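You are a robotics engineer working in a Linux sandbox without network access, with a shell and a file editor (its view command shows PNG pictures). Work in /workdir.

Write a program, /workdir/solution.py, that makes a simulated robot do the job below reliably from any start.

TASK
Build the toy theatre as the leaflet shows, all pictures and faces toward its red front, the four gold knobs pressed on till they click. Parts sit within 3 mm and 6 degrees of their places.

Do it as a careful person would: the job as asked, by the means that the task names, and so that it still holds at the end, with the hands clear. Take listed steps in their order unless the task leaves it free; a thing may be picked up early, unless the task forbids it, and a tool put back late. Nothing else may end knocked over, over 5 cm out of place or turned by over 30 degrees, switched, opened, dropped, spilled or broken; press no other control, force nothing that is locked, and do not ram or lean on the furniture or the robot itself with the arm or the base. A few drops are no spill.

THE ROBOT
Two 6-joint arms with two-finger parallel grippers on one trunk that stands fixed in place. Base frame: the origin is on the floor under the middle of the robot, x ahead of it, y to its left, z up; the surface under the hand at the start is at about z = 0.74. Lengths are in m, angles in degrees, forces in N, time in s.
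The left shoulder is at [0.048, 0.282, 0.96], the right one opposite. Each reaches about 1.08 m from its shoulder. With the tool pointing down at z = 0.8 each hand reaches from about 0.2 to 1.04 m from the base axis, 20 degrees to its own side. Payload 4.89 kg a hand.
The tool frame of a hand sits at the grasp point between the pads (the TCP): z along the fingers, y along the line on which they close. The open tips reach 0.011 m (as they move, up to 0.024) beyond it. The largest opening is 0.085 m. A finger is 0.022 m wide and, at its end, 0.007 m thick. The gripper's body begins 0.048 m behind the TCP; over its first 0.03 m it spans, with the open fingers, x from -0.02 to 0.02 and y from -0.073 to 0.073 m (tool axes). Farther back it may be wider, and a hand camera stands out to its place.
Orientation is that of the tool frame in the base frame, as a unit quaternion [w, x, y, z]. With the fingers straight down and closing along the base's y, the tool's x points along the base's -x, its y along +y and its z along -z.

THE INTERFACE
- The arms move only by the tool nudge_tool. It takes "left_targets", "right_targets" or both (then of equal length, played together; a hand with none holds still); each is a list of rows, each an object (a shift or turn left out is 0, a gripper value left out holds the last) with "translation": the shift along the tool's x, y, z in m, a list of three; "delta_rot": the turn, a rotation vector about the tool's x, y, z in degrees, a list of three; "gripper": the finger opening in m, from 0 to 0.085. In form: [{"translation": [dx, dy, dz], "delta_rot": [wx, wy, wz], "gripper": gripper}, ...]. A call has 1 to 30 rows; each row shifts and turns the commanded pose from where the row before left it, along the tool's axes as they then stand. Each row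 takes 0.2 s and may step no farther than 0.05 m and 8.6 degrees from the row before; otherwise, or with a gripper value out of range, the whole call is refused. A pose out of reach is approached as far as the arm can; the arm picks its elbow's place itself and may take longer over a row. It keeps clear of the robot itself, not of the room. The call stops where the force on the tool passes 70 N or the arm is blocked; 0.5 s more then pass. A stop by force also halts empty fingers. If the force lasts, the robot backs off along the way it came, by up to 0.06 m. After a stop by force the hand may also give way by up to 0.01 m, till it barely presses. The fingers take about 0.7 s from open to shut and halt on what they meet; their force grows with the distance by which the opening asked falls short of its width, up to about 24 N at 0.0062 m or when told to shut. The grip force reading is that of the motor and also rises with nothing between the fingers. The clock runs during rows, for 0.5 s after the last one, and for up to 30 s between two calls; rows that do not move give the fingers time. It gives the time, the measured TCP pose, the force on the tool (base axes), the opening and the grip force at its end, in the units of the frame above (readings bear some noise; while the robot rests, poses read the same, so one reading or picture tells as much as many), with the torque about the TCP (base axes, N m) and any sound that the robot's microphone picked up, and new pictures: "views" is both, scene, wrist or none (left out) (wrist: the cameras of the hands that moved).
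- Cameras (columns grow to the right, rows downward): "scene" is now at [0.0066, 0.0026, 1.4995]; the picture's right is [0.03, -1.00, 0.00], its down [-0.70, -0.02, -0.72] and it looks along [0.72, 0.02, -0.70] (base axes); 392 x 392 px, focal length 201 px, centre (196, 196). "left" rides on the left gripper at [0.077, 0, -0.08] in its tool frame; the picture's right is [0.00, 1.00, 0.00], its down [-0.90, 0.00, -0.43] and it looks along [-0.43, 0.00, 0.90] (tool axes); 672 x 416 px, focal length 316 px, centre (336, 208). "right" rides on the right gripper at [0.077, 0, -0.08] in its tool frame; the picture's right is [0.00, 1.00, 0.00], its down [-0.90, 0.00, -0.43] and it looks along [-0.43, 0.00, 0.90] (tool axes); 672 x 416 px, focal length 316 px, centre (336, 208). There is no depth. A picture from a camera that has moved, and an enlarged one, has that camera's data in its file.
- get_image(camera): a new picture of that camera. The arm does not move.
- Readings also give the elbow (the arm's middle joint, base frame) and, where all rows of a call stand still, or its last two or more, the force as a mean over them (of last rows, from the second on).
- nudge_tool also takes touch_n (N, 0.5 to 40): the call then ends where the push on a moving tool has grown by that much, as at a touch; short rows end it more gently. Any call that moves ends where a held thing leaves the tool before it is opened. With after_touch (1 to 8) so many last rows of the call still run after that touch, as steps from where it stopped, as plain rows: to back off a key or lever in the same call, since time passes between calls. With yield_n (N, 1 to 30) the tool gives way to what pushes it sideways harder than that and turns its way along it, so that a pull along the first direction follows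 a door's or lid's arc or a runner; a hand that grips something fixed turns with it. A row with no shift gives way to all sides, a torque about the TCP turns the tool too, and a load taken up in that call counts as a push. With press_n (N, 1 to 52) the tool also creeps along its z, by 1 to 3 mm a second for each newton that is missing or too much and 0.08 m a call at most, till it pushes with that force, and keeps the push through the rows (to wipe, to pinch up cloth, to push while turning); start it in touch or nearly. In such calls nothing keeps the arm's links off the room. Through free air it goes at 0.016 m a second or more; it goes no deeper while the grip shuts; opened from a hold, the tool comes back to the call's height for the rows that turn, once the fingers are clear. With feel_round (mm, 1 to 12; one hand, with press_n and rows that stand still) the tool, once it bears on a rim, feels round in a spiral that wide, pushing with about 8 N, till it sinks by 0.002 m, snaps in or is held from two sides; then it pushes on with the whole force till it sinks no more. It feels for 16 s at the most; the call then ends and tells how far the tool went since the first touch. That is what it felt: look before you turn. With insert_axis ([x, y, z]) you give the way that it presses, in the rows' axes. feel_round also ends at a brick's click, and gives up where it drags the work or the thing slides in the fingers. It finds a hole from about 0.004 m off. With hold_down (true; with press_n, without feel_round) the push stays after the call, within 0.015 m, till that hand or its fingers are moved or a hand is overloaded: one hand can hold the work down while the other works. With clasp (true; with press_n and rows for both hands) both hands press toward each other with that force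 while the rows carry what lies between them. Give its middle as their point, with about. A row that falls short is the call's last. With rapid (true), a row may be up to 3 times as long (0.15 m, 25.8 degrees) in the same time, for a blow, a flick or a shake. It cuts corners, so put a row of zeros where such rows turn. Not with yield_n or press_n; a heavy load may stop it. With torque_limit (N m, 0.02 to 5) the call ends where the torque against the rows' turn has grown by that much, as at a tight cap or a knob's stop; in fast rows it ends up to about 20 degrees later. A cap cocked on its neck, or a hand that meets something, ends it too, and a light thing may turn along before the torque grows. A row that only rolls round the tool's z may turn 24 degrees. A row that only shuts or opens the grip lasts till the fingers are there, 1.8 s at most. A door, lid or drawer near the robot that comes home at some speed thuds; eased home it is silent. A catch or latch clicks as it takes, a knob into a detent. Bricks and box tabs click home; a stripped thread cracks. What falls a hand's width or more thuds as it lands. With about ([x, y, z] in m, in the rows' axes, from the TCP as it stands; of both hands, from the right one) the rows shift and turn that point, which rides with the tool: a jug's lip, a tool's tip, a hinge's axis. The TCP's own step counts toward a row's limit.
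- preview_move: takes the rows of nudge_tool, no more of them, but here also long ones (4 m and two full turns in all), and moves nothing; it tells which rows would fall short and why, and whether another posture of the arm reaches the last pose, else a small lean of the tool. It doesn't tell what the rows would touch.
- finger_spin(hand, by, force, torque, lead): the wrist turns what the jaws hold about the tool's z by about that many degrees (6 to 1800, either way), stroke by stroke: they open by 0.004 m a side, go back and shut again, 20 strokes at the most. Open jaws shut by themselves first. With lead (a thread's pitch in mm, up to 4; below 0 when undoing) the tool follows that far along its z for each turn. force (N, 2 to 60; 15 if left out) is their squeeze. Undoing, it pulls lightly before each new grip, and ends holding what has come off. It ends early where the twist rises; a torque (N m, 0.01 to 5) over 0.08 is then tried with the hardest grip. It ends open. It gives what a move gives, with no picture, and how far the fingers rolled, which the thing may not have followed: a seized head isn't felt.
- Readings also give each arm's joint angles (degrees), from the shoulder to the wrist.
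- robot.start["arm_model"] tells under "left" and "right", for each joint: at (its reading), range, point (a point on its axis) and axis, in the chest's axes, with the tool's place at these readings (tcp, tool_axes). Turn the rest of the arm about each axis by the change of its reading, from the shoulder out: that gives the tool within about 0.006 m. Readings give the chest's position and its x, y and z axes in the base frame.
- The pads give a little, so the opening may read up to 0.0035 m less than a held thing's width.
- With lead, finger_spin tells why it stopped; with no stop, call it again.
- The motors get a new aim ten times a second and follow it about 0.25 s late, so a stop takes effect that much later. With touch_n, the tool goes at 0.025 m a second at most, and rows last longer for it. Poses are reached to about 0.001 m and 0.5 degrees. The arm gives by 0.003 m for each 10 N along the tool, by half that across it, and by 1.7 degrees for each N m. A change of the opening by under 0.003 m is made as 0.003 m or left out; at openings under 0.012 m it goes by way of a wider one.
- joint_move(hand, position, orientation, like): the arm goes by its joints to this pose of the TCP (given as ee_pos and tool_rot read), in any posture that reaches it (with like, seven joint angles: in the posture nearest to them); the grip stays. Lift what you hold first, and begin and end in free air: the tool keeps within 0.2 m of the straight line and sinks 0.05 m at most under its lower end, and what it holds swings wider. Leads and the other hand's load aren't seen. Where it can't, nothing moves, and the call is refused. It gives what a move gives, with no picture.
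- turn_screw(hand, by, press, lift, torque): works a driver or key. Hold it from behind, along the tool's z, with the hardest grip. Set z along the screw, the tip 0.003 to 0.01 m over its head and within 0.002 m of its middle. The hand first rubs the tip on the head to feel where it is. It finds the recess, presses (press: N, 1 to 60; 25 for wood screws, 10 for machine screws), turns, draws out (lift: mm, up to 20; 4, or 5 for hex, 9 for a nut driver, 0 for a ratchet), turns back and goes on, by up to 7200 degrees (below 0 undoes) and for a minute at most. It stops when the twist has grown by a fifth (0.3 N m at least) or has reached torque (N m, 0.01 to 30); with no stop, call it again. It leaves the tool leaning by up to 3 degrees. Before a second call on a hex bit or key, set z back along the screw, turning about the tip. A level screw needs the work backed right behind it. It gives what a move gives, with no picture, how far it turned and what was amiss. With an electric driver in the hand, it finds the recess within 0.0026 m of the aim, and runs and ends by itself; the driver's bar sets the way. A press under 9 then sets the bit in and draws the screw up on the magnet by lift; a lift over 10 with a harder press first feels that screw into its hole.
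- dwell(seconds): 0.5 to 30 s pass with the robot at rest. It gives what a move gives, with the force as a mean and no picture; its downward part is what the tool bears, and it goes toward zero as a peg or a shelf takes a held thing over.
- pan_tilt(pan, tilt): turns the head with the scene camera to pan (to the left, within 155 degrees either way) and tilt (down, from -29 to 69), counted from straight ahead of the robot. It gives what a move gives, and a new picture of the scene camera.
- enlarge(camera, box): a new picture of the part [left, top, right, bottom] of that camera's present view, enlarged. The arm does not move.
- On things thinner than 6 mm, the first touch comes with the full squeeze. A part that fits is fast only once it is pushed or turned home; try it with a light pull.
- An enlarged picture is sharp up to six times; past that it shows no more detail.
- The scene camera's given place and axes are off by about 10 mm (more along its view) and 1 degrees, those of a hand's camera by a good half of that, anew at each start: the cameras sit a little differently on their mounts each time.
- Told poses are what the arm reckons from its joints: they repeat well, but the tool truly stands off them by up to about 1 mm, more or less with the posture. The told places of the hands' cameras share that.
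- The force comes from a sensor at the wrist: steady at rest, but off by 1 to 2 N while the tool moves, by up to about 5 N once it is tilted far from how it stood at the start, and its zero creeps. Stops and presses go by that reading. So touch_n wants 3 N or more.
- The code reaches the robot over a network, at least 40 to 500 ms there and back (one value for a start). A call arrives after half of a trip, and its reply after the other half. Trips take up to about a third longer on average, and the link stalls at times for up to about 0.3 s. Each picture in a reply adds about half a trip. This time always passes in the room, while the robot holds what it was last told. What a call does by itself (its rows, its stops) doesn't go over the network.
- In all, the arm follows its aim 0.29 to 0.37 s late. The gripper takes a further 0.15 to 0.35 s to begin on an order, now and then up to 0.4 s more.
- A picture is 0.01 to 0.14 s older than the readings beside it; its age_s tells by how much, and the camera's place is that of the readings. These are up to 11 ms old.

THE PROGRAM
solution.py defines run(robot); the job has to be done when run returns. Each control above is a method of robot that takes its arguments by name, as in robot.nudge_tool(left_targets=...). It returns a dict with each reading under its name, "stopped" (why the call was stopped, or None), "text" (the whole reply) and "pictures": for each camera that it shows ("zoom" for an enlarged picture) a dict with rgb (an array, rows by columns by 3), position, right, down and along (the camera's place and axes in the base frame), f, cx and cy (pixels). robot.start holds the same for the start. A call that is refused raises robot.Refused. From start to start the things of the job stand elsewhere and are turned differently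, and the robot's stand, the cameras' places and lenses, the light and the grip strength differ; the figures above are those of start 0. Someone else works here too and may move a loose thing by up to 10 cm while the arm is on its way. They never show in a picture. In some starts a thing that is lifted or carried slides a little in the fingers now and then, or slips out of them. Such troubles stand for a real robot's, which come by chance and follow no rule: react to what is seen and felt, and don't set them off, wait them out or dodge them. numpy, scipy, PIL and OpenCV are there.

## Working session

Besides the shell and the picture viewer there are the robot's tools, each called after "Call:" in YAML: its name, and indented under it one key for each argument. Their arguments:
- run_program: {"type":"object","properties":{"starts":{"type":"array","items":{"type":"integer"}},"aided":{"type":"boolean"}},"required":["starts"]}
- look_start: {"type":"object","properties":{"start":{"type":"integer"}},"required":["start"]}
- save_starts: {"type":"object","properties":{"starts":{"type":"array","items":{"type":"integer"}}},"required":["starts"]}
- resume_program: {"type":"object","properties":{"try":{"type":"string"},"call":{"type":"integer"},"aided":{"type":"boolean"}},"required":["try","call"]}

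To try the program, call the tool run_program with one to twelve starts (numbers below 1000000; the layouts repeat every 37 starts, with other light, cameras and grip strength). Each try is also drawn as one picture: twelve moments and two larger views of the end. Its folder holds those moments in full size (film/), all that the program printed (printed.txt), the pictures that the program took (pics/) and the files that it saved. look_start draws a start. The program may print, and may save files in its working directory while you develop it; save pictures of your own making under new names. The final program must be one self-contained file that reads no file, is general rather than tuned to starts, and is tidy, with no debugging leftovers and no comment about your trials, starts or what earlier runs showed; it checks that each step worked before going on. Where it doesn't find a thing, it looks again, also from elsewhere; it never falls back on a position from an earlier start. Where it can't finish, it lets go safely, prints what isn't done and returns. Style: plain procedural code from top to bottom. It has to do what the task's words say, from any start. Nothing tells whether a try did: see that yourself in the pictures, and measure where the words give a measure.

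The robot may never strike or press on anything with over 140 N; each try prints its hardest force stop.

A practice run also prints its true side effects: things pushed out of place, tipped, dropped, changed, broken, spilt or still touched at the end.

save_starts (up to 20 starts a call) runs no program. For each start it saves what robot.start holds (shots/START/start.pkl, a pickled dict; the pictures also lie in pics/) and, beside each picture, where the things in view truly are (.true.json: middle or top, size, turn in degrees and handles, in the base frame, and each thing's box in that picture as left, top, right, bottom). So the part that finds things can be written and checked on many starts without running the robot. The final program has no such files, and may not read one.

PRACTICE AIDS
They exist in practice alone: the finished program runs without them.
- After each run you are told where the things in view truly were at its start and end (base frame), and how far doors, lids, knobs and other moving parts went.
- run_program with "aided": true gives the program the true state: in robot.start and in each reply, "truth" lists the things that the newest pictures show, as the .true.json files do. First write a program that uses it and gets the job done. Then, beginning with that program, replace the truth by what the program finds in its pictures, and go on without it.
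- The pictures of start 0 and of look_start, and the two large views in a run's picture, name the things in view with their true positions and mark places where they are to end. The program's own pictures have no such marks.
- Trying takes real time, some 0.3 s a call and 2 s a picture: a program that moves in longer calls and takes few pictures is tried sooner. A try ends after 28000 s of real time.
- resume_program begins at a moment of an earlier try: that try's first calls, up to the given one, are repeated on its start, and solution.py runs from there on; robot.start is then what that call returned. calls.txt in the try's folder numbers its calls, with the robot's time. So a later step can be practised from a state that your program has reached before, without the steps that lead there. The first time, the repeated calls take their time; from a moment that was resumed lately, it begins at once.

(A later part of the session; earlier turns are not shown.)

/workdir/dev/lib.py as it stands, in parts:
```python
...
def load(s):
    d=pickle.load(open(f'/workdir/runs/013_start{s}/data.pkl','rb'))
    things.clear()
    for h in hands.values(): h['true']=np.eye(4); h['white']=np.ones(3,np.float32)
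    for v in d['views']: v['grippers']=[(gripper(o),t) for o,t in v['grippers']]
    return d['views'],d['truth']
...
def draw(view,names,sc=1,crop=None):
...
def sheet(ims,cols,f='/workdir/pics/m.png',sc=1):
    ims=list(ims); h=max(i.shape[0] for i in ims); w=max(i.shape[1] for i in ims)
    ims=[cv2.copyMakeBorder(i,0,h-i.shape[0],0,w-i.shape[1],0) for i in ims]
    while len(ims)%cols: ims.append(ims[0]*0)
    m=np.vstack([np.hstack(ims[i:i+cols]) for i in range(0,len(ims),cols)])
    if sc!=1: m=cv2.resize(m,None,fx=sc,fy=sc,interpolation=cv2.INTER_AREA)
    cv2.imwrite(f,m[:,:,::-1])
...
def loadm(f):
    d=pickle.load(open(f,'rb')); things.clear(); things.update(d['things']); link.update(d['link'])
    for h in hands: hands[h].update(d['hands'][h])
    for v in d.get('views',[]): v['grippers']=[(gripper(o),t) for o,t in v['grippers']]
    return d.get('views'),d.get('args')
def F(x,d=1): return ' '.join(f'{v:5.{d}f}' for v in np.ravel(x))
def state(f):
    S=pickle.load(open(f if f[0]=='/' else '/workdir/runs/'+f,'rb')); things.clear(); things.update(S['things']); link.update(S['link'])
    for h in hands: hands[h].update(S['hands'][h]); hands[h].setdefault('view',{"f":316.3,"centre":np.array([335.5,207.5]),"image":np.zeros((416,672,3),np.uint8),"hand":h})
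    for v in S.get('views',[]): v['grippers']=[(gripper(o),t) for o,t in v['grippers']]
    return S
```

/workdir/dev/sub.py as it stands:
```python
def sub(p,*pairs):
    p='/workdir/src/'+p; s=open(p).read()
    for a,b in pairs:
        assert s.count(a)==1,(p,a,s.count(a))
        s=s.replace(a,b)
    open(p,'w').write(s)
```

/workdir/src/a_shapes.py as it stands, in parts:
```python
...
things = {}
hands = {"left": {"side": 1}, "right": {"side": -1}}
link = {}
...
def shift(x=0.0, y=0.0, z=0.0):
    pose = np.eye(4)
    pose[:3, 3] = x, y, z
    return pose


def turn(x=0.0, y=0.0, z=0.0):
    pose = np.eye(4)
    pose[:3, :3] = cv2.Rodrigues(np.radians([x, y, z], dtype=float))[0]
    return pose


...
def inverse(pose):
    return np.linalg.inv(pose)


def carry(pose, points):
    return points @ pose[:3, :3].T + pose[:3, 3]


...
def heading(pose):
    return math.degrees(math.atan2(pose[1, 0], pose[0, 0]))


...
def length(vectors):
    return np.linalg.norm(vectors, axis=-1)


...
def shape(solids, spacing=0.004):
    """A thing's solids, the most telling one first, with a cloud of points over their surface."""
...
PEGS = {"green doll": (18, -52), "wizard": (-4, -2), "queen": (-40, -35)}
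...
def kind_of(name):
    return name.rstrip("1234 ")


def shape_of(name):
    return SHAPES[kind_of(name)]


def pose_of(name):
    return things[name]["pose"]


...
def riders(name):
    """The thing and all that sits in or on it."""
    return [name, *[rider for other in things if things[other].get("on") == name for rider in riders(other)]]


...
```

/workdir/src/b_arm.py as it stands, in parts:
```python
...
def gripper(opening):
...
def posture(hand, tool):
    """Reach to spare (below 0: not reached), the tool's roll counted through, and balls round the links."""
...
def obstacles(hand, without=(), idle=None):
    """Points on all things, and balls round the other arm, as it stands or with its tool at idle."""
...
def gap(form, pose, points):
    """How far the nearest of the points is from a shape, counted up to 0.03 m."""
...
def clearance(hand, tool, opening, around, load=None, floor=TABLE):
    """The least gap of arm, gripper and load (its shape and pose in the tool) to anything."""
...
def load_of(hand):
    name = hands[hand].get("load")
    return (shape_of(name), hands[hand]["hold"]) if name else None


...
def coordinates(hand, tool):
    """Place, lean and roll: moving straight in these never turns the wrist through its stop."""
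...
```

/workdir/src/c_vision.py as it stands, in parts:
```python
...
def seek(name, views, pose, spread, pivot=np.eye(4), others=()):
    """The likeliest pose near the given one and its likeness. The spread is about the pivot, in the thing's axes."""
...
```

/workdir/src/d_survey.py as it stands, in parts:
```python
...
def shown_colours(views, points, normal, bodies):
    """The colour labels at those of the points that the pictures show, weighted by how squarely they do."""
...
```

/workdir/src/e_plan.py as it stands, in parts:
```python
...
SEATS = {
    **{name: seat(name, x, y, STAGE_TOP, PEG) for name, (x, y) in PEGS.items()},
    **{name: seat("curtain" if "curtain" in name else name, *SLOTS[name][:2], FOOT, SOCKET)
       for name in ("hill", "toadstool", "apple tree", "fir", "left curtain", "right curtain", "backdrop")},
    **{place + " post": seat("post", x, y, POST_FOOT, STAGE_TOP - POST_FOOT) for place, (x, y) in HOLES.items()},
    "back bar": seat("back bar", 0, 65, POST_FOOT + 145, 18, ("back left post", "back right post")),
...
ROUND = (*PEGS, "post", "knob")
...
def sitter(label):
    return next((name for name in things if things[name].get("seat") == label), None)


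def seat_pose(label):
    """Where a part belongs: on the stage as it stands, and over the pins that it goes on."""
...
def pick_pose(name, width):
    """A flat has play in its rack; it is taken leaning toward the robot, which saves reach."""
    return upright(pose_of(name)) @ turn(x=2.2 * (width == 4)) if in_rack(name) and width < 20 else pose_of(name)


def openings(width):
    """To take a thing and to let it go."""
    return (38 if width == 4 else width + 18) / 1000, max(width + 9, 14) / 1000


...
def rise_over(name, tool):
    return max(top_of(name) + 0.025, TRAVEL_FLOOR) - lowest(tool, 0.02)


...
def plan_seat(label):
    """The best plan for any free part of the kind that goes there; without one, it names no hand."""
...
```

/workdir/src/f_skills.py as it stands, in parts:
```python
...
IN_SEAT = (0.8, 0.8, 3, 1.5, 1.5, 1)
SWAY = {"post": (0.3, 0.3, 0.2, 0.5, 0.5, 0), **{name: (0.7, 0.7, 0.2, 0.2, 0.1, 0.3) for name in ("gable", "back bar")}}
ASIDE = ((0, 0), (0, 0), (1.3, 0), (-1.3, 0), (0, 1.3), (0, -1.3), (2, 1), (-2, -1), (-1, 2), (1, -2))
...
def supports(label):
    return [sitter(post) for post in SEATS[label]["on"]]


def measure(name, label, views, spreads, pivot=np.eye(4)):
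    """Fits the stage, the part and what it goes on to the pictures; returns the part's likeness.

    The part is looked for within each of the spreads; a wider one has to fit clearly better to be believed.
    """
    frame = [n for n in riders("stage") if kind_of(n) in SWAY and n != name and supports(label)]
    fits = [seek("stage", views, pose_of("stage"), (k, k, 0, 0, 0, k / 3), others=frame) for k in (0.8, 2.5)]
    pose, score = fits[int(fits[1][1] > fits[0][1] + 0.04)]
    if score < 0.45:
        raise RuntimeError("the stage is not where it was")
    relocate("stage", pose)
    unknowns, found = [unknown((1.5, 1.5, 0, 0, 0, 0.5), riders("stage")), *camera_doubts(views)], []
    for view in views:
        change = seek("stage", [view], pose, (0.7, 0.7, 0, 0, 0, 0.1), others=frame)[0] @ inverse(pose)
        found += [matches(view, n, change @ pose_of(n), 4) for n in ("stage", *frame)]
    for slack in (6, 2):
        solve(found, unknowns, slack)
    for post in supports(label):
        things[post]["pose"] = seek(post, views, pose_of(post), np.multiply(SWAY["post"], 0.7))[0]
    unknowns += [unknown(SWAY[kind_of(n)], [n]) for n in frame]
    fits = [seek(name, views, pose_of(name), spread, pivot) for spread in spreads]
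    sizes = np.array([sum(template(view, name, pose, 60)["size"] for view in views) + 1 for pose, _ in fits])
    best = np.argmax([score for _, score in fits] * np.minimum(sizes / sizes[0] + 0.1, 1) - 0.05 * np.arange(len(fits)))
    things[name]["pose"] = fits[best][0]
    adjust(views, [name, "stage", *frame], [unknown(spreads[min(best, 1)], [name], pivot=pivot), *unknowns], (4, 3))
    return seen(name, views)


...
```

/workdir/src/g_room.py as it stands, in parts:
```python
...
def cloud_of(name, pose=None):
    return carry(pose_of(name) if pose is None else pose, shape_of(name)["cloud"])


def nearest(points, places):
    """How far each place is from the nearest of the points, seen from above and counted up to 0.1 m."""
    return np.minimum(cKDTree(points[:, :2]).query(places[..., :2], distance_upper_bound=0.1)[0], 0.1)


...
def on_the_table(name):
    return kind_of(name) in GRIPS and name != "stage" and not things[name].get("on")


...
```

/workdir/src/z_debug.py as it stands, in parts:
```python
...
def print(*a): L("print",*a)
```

```bash
cd /workdir/dev; cat > a.py <<'EOF'
from lib import *
def parts(hand,tool,opening,around,load=None):
    balls=posture(hand,tool)[2]
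    if balls is None: return 'unreach',posture(hand,tool)[:2]
    own=np.concatenate([balls,[(*carry(tool,np.array([0.02,0,-0.06])),0.1)]])
    D=length(own[:,None,:3]-around['arm'][:,:3])-own[:,3:]-around['arm'][:,3]-0.02
    i,j=np.unravel_index(D.argmin(),D.shape)
    return f'clear {clearance(hand,tool,opening,around,load):.3f} arm {D.min():.3f} {i} {j}/{D.shape[1]} walls',F([(balls[:,:3]@w[:3]-balls[:,3]).min()+w[3] for w in link['walls']],3),'grip',F(gap(gripper(opening),tool,around['points']),3)
if __name__=='__main__':
  state('021_start6/end.pkl')
  for h in hands: print(h,F(coordinates(h,hands[h]['tool']),3),hands[h]['load'],parts(h,hands[h]['tool'],hands[h]['opening'],obstacles(h),load_of(h)))
  for f,label in (('021_start9/s0221.pkl','toadstool'),('021_start9/s0767.pkl','front right knob')):
    state(f); p=plan_seat(label); h=p['hand']; print(label,p['name'],h,p['worth'],F(pose_of(p['name'])[:3,3],3))
    tool=pick_pose(p['name'],p['width'])@inverse(p['hold']); g=shift(z=rise_over(p['name'],tool))@tool
    for k in hands: print(k,F(coordinates(k,hands[k]['tool']),3),parts(k,hands[k]['tool'],hands[k]['opening'],obstacles(k)))
    print('goal',F(coordinates(h,g),3),parts(h,g,openings(p['width'])[0],obstacles(h)))
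EOF
python3 a.py; python3 lg.py 021_start9 "toadstool|front left knob" | cut -c1-150 | head -24
```

```text
left 0.449 0.329 1.100 -0.115 0.229 0.000 None ('clear -0.052 arm -0.052 11 13/17 walls', '0.856 0.495', 'grip', '0.030')
right 0.331 0.314 0.981 11.446 -3.220 -104.947 knob 4 ('clear -1.000 arm -0.038 0 13/17 walls', '0.328 0.563', 'grip', '0.030')
toadstool toadstool right 0.47675012459377664 0.426 0.369 0.746
left 0.587 -0.023 0.847 11.065 -4.061 69.521 ('clear 0.017 arm 0.066 0 11/17 walls', '0.470 0.374', 'grip', '0.017')
right 0.751 -0.117 1.039 20.940 25.391 140.146 ('clear 0.030 arm 0.054 11 0/17 walls', '0.155 0.091', 'grip', '0.030')
goal 0.422 0.362 0.852 42.626 -14.554 74.258 ('clear 0.000 arm 0.000 8 1/17 walls', '0.380 0.516', 'grip', '0.025')
front right knob knob 4 right 0.6767447022209276 0.348 0.331 0.740
left 0.450 0.329 1.100 -0.115 -0.115 0.000 ('clear 0.030 arm 0.305 11 14/17 walls', '0.858 0.494', 'grip', '0.030')
right 0.450 -0.331 1.100 0.115 -0.114 0.115 ('clear 0.030 arm 0.307 11 14/17 walls', '0.087 0.494', 'grip', '0.030')
goal 0.344 0.331 0.845 0.000 -12.000 0.000 ('clear 0.018 arm 0.018 0 13/17 walls', '0.406 0.576', 'grip', '0.030')
# 021_start9 [842 1368 218] end
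221 == toadstool
221 plan toadstool right lean 45 worth 0.48
224 !! travel no free way for the right hand
224 print Mishap: no free way for the right hand
224 -- look again
250 missing |
250 == toadstool
250 plan toadstool right lean 45 worth 0.48
254 look 0.88 -0.3 -0.6 0.2| 0.5 0 0|
256 grip 4.0 -1.5 0.8 1.2|
260 carry low point 104.0 104.0 54.0|
263 meas 0.81 off -1.8 0.8 43.5| 0.2 0 0.2| chg -0.1 0 0.1| 0.2 -0.1 0| stage 0.3 0.2 0|
266 meas 0.75 off 0.2 0.5 16.1| 0.1 0.1 0.1| chg -0.1 0.1 -0.4| 0.1 0 -0.1| stage -0.2 0.1 0|
271 meas 0.74 off -0.2 -0.1 0.5| 0.1 -0.1 0.6| chg 0.1 -0.3 0.2| 0.1 -0.2 0.4| stage 0.9 0 0|
275 meas 0.85 off -0.3 -0.6 0| -1.1 0.9 0.2| chg -0.7 -0.6 0| -1.1 0.9 -0.4| stage -0.6 -0.1 0|
687 == front left knob
687 plan knob 4 right lean 12 worth 0.71
688 !! travel no free way for the right hand
688 print Mishap: no free way for the right hand
690 -- look again
716 missing |
716 == front left knob
716 plan knob 4 right lean 12 worth 0.71
```

```bash
cd /workdir/dev; python3 - <<'EOF'
from lib import *
import glob
ims=[cv2.imread(f'/workdir/shots/{s}/pics/000_scene.png')[:,:,::-1] for s in (0,6,7,9) if os.path.exists(f'/workdir/shots/{s}/pics/000_scene.png')]
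print(len(ims), glob.glob('/workdir/shots/0/*'))
sheet(ims,4)
EOF
```

```text
4 ['/workdir/shots/0/start.pkl', '/workdir/shots/0/pics']
```

View /workdir/pics/m.png

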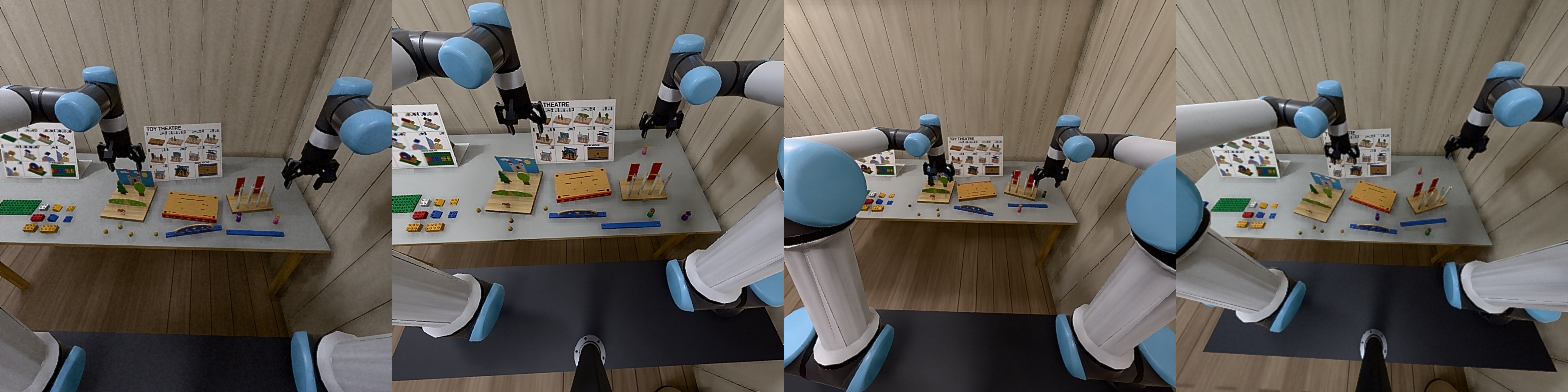

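```bash
cd /workdir/dev; python3 lg.py 021_start7 "back left post" | cut -c1-150 | grep -v carry | sed -n '1,12p;36,50p'; python3 lg.py 021_start9 "gable|back right post" | cut -c1-150 | grep -v -E "carry|preview"; python3 lg.py 021_start6 "back right post" | cut -c1-150 | grep -v -E "carry|preview"; ls ../runs/021_start6/o061* ../runs/021_start9/o0[56]*gable* ../runs/021_start7/o0[45]*post* | tr '\n' ' ' | sed 's#../runs/021_start##g'
```

```text
# 021_start7 [1060 1725 188] end
485 == back left post
485 plan post 4 right lean 12 worth 0.64
491 look 0.85 0.2 -0.6 0.2| -0.3 0 -0.1|
494 grip 14.1 -0.1 -1.1 -0.3|
503 meas 0.81 off 0.4 -0.9 47.8| -0.1 -0.1 0| chg 0.3 -0.2 0.3| 0 0 0| stage 0.2 0.9 0|
507 meas 0.83 off 0.4 -0.9 43.9| -0.1 -0.1 0| chg 0.2 -0.1 0.2| 0 0 0| stage 0 -0.1 0|
513 meas 0.78 off 0.4 -1.0 43.9| -0.1 -0.1 0| chg 0.1 0 0.2| 0 0 0.1| stage 0 0 0|
517 meas 0.79 off 0.4 -1.0 43.9| -0.1 0 0| chg 0.1 -0.1 0.2| 0 0 -0.1| stage 0 0 0|
523 meas 0.81 off 0.4 -1.0 43.9| -0.1 -0.1 0| chg 0.1 -0.1 0.2| 0 0 0.1| stage 0 0 0|
527 meas 0.80 off 0.4 -1.1 43.8| -0.2 -0.1 0| chg 0 -0.1 0.1| 0 0 -0.2| stage -0.1 -0.1 0|
533 meas 0.80 off 0.4 -1.1 43.9| -0.2 -0.1 0| chg 0 -0.1 0.2| 0 0 0.1| stage 0 0.1 0|
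663 meas 0.81 off 0.4 -1.0 43.9| -0.2 -0.1 0| chg 0 -0.2 0.2| 0 0.1 0| stage 0.1 0 0|
663 !! insert the post 4 did not go in
663 print Mishap: the post 4 did not go in
664 -- look again
692 missing |
692 == back left post
695 preview left hand would fall short: row 4 (row 4: the arm would meet the other arm; short by 0.004 m and 0 degrees; no clear posture reaches the l
696 preview left hand would fall short: row 4 5 (row 4: the arm would meet the other arm; short by 0.045 m and 5.0 degrees; no clear posture reaches t
697 preview left hand would fall short: row 5 6 7 (row 5: the arm would meet the other arm; short by 0.022 m and 2.0 degrees; no clear posture reaches
698 preview left hand would fall short: row 5 6 (row 5: the arm would meet the other arm; short by 0.04 m and 4.0 degrees; no clear posture reaches th
703 meas 0.86 off 1.0 0.1 49.4| 0 -0.1 0| chg 0 0.1 0.3| 0 0 -0.2| stage 0.8 -0.1 0.1|
707 meas 0.83 off 0.2 0.5 22.8| 0 -0.1 0| chg 0.1 0.1 0.5| 0.1 0 0.2| stage -0.1 -0.2 0|
710 meas 0.84 off -0.7 0.4 0.4| 0 0 0| chg -0.2 0.3 0.4| 0.1 0.1 0| stage 0 -0.2 -0.1|
714 meas 0.93 off -0.7 0.2 0.2| 0 0 0| chg -0.1 -0.1 0.2| 0 0.1 0.2| stage 0.2 0.3 0.1|
# 021_start9 [842 1368 218] end
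444 == back right post
444 plan post 4 right lean 0 worth 0.61
448 look 0.94 0.4 0 0| -0.1 -0.1 0|
453 grip 14.0 1.5 -0.2 0.2|
466 meas 0.70 off 1.9 -2.1 48.5| 0 -0.4 0| chg -1.4 -0.8 0.2| -0.3 0.4 0| stage -0.4 0.6 0|
470 meas 0.61 off 0.8 -0.4 22.3| 0.1 -0.6 0| chg -1.6 -1.1 0.2| -0.4 0.5 0| stage -0.3 0 0|
473 stop: row 8 (right)F changed 0.5892 -0.1079 0.903| 1.0 -0.4 1.4|
475 meas 0.57 off -0.8 0.2 20.1| -0.1 -0.1 0| chg -1.6 -0.9 0.3| -0.3 0.5 -0.1| stage 0.3 0 0|
479 meas 0.59 off 1.1 -0.2 22.7| 0 -0.4 0| chg -2.2 -1.0 -0.2| -0.5 0.9 0.1| stage -0.1 0 0|
481 stop: row 8 (right)F changed 0.5895 -0.1086 0.9032| 1.3 -0.5 0.7|
483 meas 0.57 off -1.2 0.1 20.1| -0.3 0.3 0| chg 1.2 0.7 0.3| 0.3 -0.5 0.1| stage -0.3 0.1 0|
488 meas 0.60 off 2.2 0 22.8| -0.1 -0.1 0| chg 0.5 0.5 0.2| 0.2 -0.3 0| stage 0.3 -0.1 0|
493 meas 0.50 off 1.6 -0.2 0.3| 0 -0.4 0| chg -0.2 0 0.3| 0 -0.1 0| stage 0 0 0|
497 meas 0.66 off 1.4 -0.1 0.6| 0.2 -0.5 0| chg 0 -0.1 0.6| -0.2 0.1 0| stage 0.2 0 0|
577 == gable
577 plan gable left lean 0 worth 0.97
581 look 0.94 -0.3 -0.3 0| 0 0 0|
585 grip 4.0 0.7 -0.1 0.1|
597 meas 0.83 off 1.4 -0.9 46.5| 0.1 0.3 -0.5| chg 0.9 0.1 0.8| 0.1 0.3 -0.2| stage -0.6 1.1 0.1|
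601 meas 0.83 off -0.1 0.3 20.4| -0.1 -0.1 0.2| chg 1.1 0 0.4| 0.1 0.2 -0.2| stage 0.2 0 0|
606 meas 0.82 off -0.3 -0.3 0.2| 0.3 0.3 -0.2| chg 1.5 0.2 0| 0.4 0.6 -0.4| stage 0.3 0 0|
610 meas 0.88 off 0.1 -0.1 0.3| 0.1 0.1 0| chg -0.8 0.1 0.3| 0.2 -0.3 -0.4| stage -0.4 -0.3 -0.3|
# 021_start6 [705 1122 141] end
413 == back right post
413 plan post 4 right lean 12 worth 0.59
417 look 0.95 -0.9 -0.7 -0.1| 0 0 0|
423 grip 14.0 0.8 0.9 -0.1|
430 meas 0.83 off -1.3 -0.4 48.2| -0.2 0.2 0| chg 0.3 0.4 0.4| 0.1 0 0.1| stage -1.1 0.2 -0.2|
434 meas 0.72 off -0.9 0 23.3| -0.1 -1.1 0| chg -1.4 -2.7 0.9| -1.1 0.6 0| stage 4.1 -0.3 -0.1|
436 stop: row 7 (right)F changed 0.6316 -0.0991 0.902| 0.3 -0.2 -0.9|
438 meas 0.74 off 0.3 0 20.5| 0.1 1.4 0| chg 2.7 2.2 -0.7| 0.9 -1.1 0.1| stage -3.7 0.5 0.1|
444 meas 0.77 off -0.3 0.8 23.5| 0 0.3 0| chg 0.5 0.2 0.2| 0.1 -0.3 0| stage 0.1 -0.2 0|
447 stop: row 8 (right)F changed 0.6304 -0.0955 0.902| 0.8 -0.5 0.5|
449 meas 0.73 off -0.3 -1.4 20.5| -0.2 0.1 0| chg 0.5 0.1 0| 0.1 -0.1 -0.2| stage -0.2 0.1 0|
454 meas 0.74 off 0.6 -0.5 23.6| -0.1 0.2 0| chg 0.7 0.5 0.1| 0.2 -0.2 0.1| stage -0.1 -0.2 0|
456 stop: row 7 (right)F changed 0.6313 -0.0979 0.9019| 0.4 0.2 0.1|
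458 meas 0.75 off 1.6 -0.7 20.7| -0.2 0.3 0| chg 0.2 0.4 0.3| 0.2 -0.1 0| stage 0.3 0.1 -0.1|
462 meas 0.73 off -1.4 -0.1 22.5| -0.2 0.2 0| chg 0.2 0.3 0.1| 0.2 0 0.1| stage -0.1 0 0|
465 meas 0.76 off 0.9 -0.2 1.0| -0.2 -0.2 0| chg -0.2 -0.9 0.5| -0.3 0.1 0| stage -0.3 0.1 0.1|
469 meas 0.83 off 1.1 -0.3 0.6| 0 -0.6 0| chg -0.6 -0.4 0.6| -0.4 0.1 -0.4| stage 0.3 0 -0.1|
6/o0617_lookknob3.jpg 7/o0491_lookpost4.jpg 7/o0503_post4.jpg 7/o0507_post4.jpg 7/o0513_post4.jpg 7/o0517_post4.jpg 7/o0523_post4.jpg 7/o0527_post4.jpg 7/o0533_post4.jpg 7/o0537_post4.jpg 7/o0543_post4.jpg 7/o0549_post4.jpg 7/o0555_post4.jpg 7/o0559_post4.jpg 7/o0565_post4.jpg 7/o0571_post4.jpg 7/o0577_post4.jpg 7/o0581_post4.jpg 7/o0587_post4.jpg 7/o0591_post4.jpg 7/o0597_post4.jpg 9/o0581_lookgable.jpg 9/o0597_gable.jpg 9/o0601_gable.jpg 9/o0606_gable.jpg 9/o0610_gable.jpg 
```

```bash
cd /workdir/dev; cat > sh.py <<'EOF'
"""sh.py cols scale file..."""
import sys,glob,cv2,numpy as np
ims=[cv2.imread(sorted(glob.glob('/workdir/runs/'+f+'*.jpg'))[0]) for f in sys.argv[3:]]; cols=int(sys.argv[1])
h=max(i.shape[0] for i in ims); w=max(i.shape[1] for i in ims)
ims=[cv2.copyMakeBorder(i,0,h-i.shape[0],0,w-i.shape[1],0) for i in ims]
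while len(ims)%cols: ims.append(ims[0]*0)
m=np.vstack([np.hstack(ims[i:i+cols]) for i in range(0,len(ims),cols)]); s=float(sys.argv[2])
cv2.imwrite('/workdir/pics/m.png',cv2.resize(m,None,fx=s,fy=s,interpolation=cv2.INTER_AREA))
EOF
python3 sh.py 1 1 021_start9/o0597 021_start9/o0479 021_start6/o0434 021_start16/o0777
```

```text
(no output)
```

View /workdir/pics/m.png

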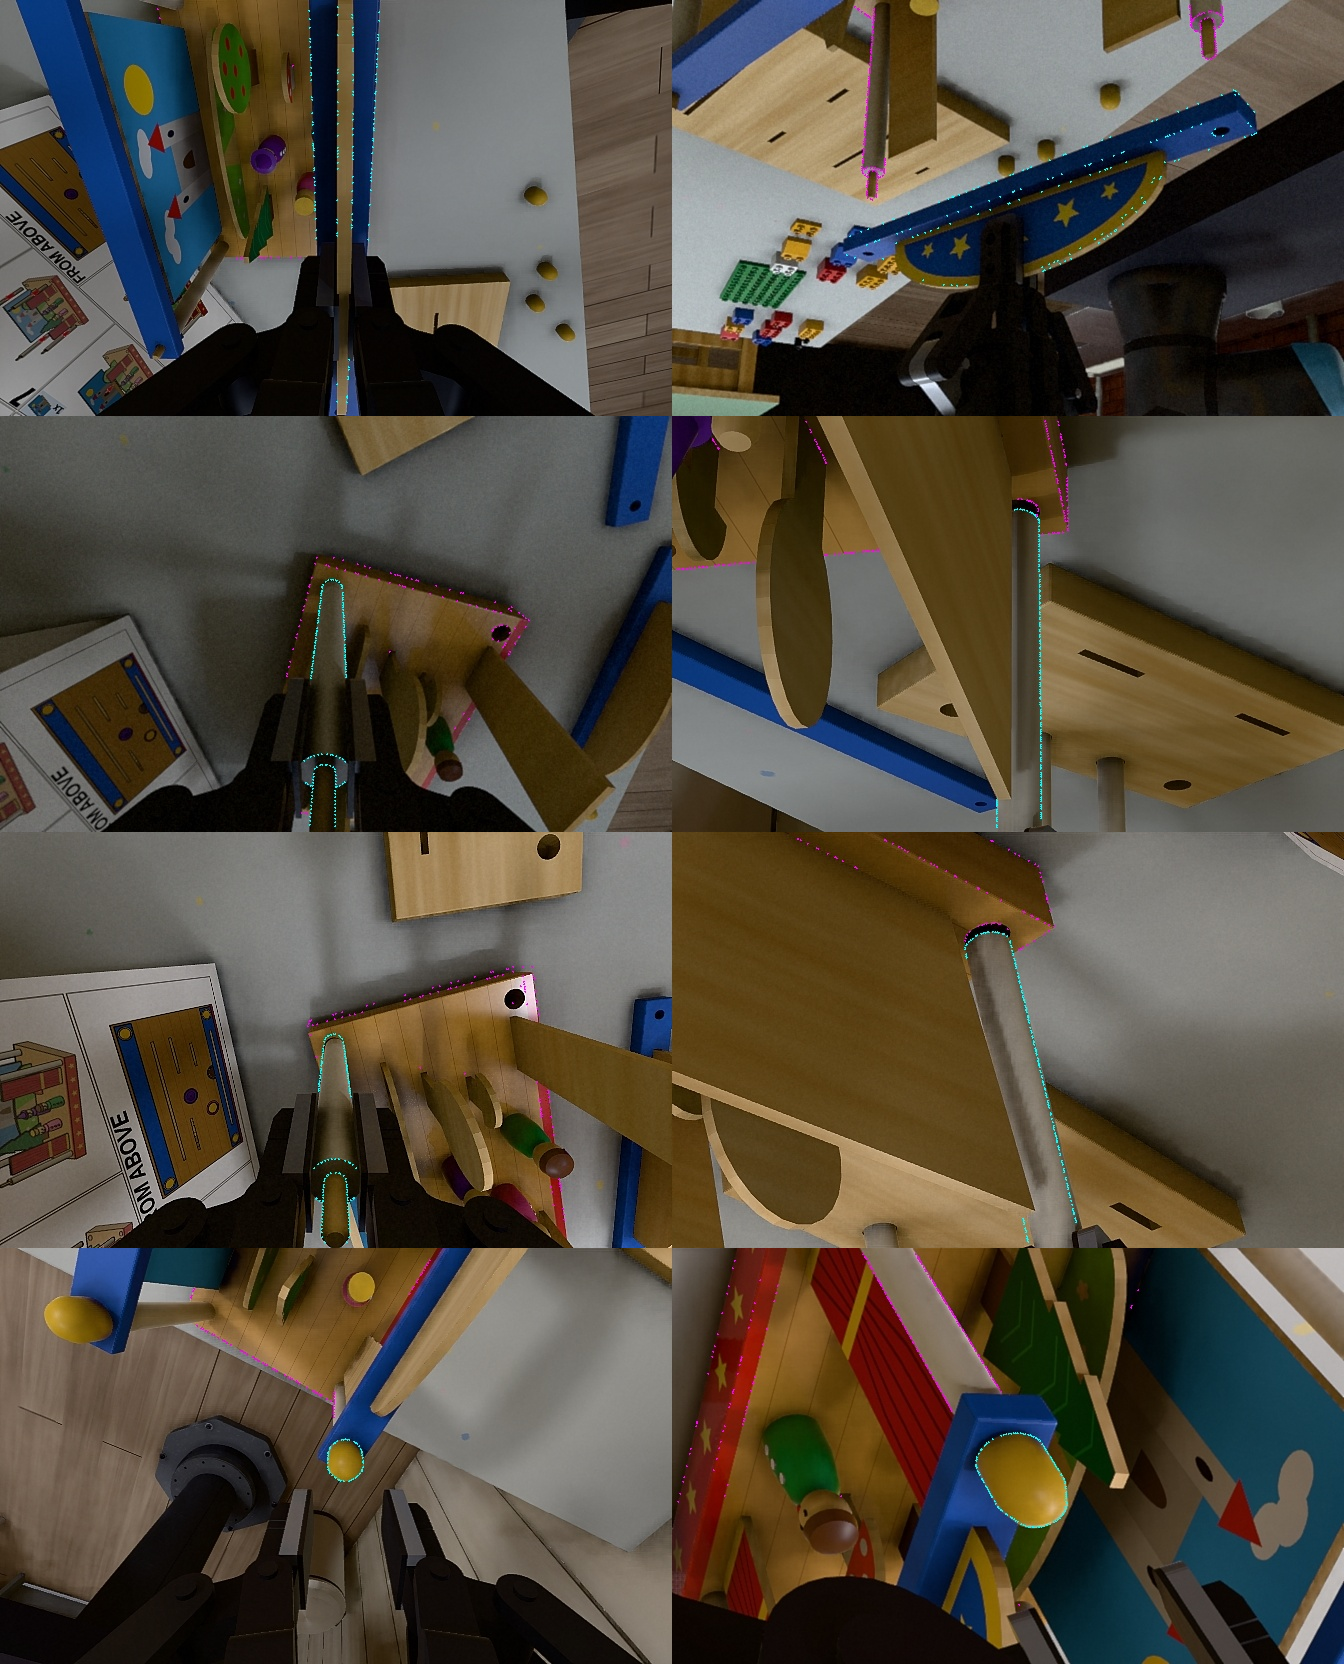

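```bash
cd /workdir/dev; cat > b.py <<'EOF'
from lib import *
for f in ('s0613','s0651'):
    state(f'021_start6/{f}.pkl'); print([ (n,F(pose_of(n)[:3,3],3)) for n in things if 'knob' in n and not things[n].get('seat')])
S=state('021_start9/'+sorted(os.path.basename(f) for f in glob.glob('/workdir/runs/021_start9/v*.pkl'))[1]); V=S['views']
print(F(pose_of('gable')[:3,3],3),heading(pose_of('gable')))
pose, bodies = pose_of("gable"), [(shape_of(name), pose_of(name)) for name in things]
face = np.array([(x, -2, z) for x in range(-60, 61, 6) for z in range(16, 38, 4)]) / 1000
for side in [pose, pose @ turn(z=180)]:
    for v in V: print(F(shown_colours([v], carry(side, face), -side[:3, 1], bodies)))
    print()
sheet([draw(v,['gable'],2,(660,300)) for v in V[:4]],2)
EOF
python3 b.py
```

```text
[('knob 1', '0.332 0.319 0.740'), ('knob 3', '0.429 0.480 0.740'), ('knob 4', '0.370 0.324 0.740')]
[('knob 1', '0.511 0.464 0.740'), ('knob 3', '0.371 0.323 0.740'), ('knob 4', '0.333 0.320 0.740')]
0.349 0.014 0.740 -96.37514927868853
  0.0   0.0   0.0   0.0   0.0   0.0   0.0   0.0
  0.0   0.0   0.0   0.0   0.0   0.0   0.0   0.0
  0.0   0.0   0.0   0.0   0.0   0.0   0.0   0.0
  0.0   0.0   0.0   0.0   0.0   0.0   0.0   0.0
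  0.0   0.0   0.0   0.0   0.0   0.0   0.0   0.0
  0.0   0.0   0.0   0.0   0.0   0.0   0.0   0.0

  0.0   0.0   0.0   0.0   0.0   0.0   0.0   0.0
  0.0   0.0   0.0   0.0   0.0   0.0   0.0   0.0
  0.0   0.0   0.0   0.0   0.0   0.0   0.0   0.0
  0.0   0.0   0.0   0.0   0.0   0.0   0.0   0.0
  0.0   0.0   0.0   0.0   0.0   0.0   0.0   0.0
  0.0   0.0   0.0   0.0   0.0   0.0   0.0   0.0
```

View /workdir/pics/m.png

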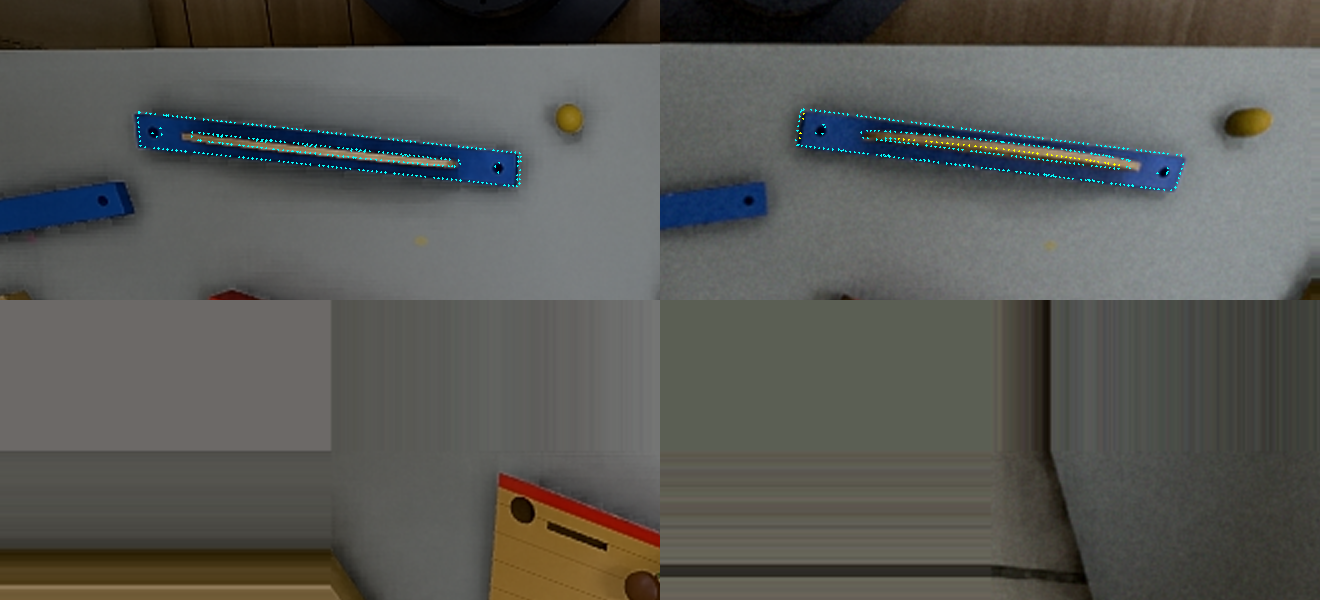

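```bash
cd /workdir/dev; cat > b.py <<'EOF'
from lib import *
L={}
for d in sorted(glob.glob('/workdir/runs/02[01]_start*')):
    s=int(d.split('start')[1]); f=sorted(glob.glob(d+'/s0*.pkl'))[0]; state(f); L[s]=pickle.load(open(f,'rb'))
pickle.dump(L,open('layouts.pkl','wb'))
for s in sorted(L):
    things.clear(); things.update(L[s]['things']); T=L[s]['link']['table']; I=inverse(T)
    def g(n):
        p=I@pose_of(n); return f"{-p[0,3]*100:3.0f},{p[1,3]*100:2.0f}"+(f"/{heading(p):4.0f}" if kind_of(n) not in ROUND else '')
    gaps=[(nearest(np.concatenate([cloud_of(m) for m in things if m!=n]),cloud_of(n)).min()*1000) for n in things if on_the_table(n)]
    print(f'{s:2d}',F([*T[:2,3]*100,heading(T)],0),'|',*[g(n) for n in ('stage','left rack','right rack','leaflet','gable','back bar')],'|',*[g(n) for n in PEGS],'|',*[g(f'knob {k}') for k in (1,2,3,4)],'|',F(sorted(gaps)[:2],0))
EOF
python3 b.py
```

```text
 0    49   -58   -90 |  60,22/  -6  91,26/  -6  30,27/   9  63,45/  10  58, 8/  11  31, 8/ 179 |  24,38  37,15  20,14 |  75, 6  91, 9  97, 6  86, 5 |    18    18
 1    53   -63   -90 |  64,27/  90  93,27/  -6  31,26/  -4  60,43/   2  61, 5/  -4  30, 8/ 177 |  52,19  39,15  48,29 |  79, 9  98, 7  89, 6  91,11 |    24    27
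 3    59   -58   -90 |  58,25/ -93  92,26/   3  32,30/   5  56,44/   6  60, 7/  -9  31, 9/ 161 |  15,30  17,20  13,14 |  75,20  96, 4  87, 8 102,10 |    23    35
 6    29   -58   -90 |  59,27/   7  91,25/  -7  29,23/   1  62,43/   1  61,10/  -1  38, 4/-180 |  29, 9  14, 7  23,48 |  90, 5  76,14 106,14  90, 9 |    21    21
 7    64   -58   -90 |  61,26/-168  89,26/  -3  30,27/ -20  61,45/   5  62, 7/ -13  28,13/ 180 |  15,22  34,44  34, 8 |  85, 7  83, 3  95, 3 103,10 |    25    25
 9    28   -58   -90 |  60,28/ -21  92,24/ -17  28,26/  21  69,45/   6  59, 7/  -6  32,11/-172 |  31, 5  57,13  28,50 |  87, 5  91, 6  76, 5  98, 3 |    31    31
12    59   -58   -90 |  59,27/ -31  91,24/  -6  31,30/   6  60,44/   4  63, 9/  -2  29, 8/-172 |  23,16  49, 4  29,47 | 101, 7  91, 5  83, 4  87, 3 |    21    21
13    54   -63   -90 |  61,25/  94  90,25/   6  36,28/  13  63,45/   2  60, 6/   1  31,11/ 173 |  14,15  16,20  34, 5 |  76, 8  93, 5 106,16  89, 4 |    20    20
14    54   -68   -90 |  59,24/  -2  88,26/   7  26,29/  26  55,47/   1  64, 7/  -3  35, 9/-177 |  59,12  37,15  59,42 |  82, 4  86, 8  92,10  94, 6 |    30    30
16    63   -58   -90 |  53,25/  86  85,25/ -13  30,32/  12  58,47/  -2  37, 6/-180  18,15/-168 |  40,15  14,40  65,26 |  98, 8  86, 7  77, 6  83, 3 |    29    31
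18    64   -58   -90 |  60,25/ -90  91,24/   2  30,27/  -9  65,43/   1  60, 8/  -2  23, 7/-176 |  42, 4  42,10  15,24 |  80, 9  74,13  78, 5  89, 5 |    23    25
```

```bash
cd /workdir/dev; cat > b.py <<'EOF'
from lib import *
for d in sorted(glob.glob('/workdir/runs/021_start*')):
    row=[]
    for f in sorted(glob.glob(d+'/m0[5-9]*.pkl')+glob.glob(d+'/m1*.pkl')):
        V,a=loadm(f)
        if 'knob' not in a[0] or any(h['load'] for h in hands.values()): continue
        name,label=a[:2]; bar=sitter('gable' if 'front' in label else 'back bar')
        if not bar: continue
        measure(name,label,V,*a[2:]); k=pose_of(name)[:3,3]; R=pose_of('stage')[:3,:3]
        hole=carry(pose_of(bar),np.array([[-.115,0,.01],[.115,0,.01]])); hole=hole[length(hole-k).argmin()]
        row.append(f"{label[0]}{label.split()[1][0]} {F(((k-seat_pose(label)[:3,3])@R)[:2]*1000)} /{F(((k-hole)@R)[:2]*1000)} /{F(((k-(pose_of('stage')@SEATS[label]['pose'])[:3,3])@R)[:2]*1000)}")
    print(d[-8:],*row,sep='\n  ')
EOF
python3 b.py
```

```text
_start16
  bl  -1.5  -1.4 /  0.2  -0.3 / -0.7  -0.4
  br  -0.0  -0.1 /  0.8  -0.8 /  0.6  -0.4
  fl   3.8   2.8 / -1.1  -0.2 / -1.6  -0.8
  fl   3.2   0.1 / -1.4  -0.3 / -1.7  -0.8
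  fl   3.4   3.5 / -1.0  -0.1 / -1.9  -0.2
  fl   3.9   2.7 / -1.0  -0.2 / -1.3  -0.6
  fl   3.7   0.4 / -1.0  -0.4 / -1.2  -1.0
  fl   2.6   2.6 / -1.0  -0.1 / -1.5  -0.3
  fl  -0.8   1.1 /  3.6   0.3 / -0.4  -0.1
  fr  -0.4   0.6 /  4.6   0.9 /  0.7   0.0
_start18
  bl  -0.1   0.2 / -0.6   0.3 / -1.7   0.9
  br   0.1  -0.3 /  1.4   0.5 /  1.1  -0.8
  fl   0.3   0.8 /  0.7  -0.2 / -1.1  -0.9
  fr   0.1  -0.2 /  1.3  -1.0 /  0.0  -0.5
1_start3
  bl   0.1   0.1 / -0.7  -0.2 / -0.9  -0.2
  br  -1.7  -1.3 /  0.6   1.5 /  0.3   0.2
  fl  -0.2   0.2 / -0.2   0.3 / -1.4  -0.5
  fr   0.5   0.3 /  1.1  -0.7 /  1.3  -0.5
1_start6
  bl  -0.1   0.1 / -2.1   0.8 / -0.8   1.1
  br   1.0  -1.3 /  0.6  -0.1 /  1.5  -0.1
1_start7
  fl   0.5  -0.2 /  0.3  -0.3 /  0.2  -0.2
  fr   0.2  -0.1 /  0.6  -0.7 /  0.1  -0.4
1_start9
  bl   0.2   0.0 / -0.1  -1.1 / -0.5  -1.2
  br  -0.2  -0.1 /  0.0   0.6 / -0.0  -0.1
```

```bash
cd /workdir/dev; cat > a.py <<'EOF'
from sub import sub
sub('f_skills.py',("""    fits = [seek("stage", views, pose_of("stage"), (k, k""","""    for part in frame:
        things[part]["pose"] = pose_of("stage") @ SEATS[things[part]["seat"]]["pose"]
    fits = [seek("stage", views, pose_of("stage"), (k, k"""),
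("""SWAY = {"post": (0.3, 0.3, 0.2, 0.5, 0.5, 0)""","""SWAY = {"post": (0.3, 0.3, 0.2, 0.35, 0.35, 0)"""),
("""    frame = [n for n in riders("stage") if kind_of(n) in SWAY and n != name and supports(label)]""",
"""    frame = [n for n in things if things[n].get("seat") and kind_of(n) in SWAY and n != name and supports(label)]"""))
EOF
python3 a.py; python3 b.py | cut -c1-18 | tr '\n' ' '
```

```text
_start16   bl  -0.8  -0.5 /   br   0.2  -0.8 /   fl  -1.0  -0.7 /   fl   0.1  -0.1 /   fl  -0.8  -0.3 /   fl  -0.6  -0.5 /   fl  -0.1  -0.0 /   fl  -0.7  -0.2 /   fl  -0.5   0.6 /   fr   0.1   0.0 / _start18   bl  -0.4   0.9 /   br   0.3  -0.1 /   fl  -0.7  -0.6 /   fr   0.1  -0.2 / 1_start3   bl   0.1   0.4 /   br  -0.3   0.2 /   fl  -0.4  -0.3 /   fr   0.6   0.5 / 1_start6   bl  -0.2   0.1 /   br   0.2   0.0 / 1_start7   fl   0.7  -0.0 /   fr   0.1  -0.2 / 1_start9   bl  -0.1  -0.9 /   br  -0.6  -0.3 / 
```

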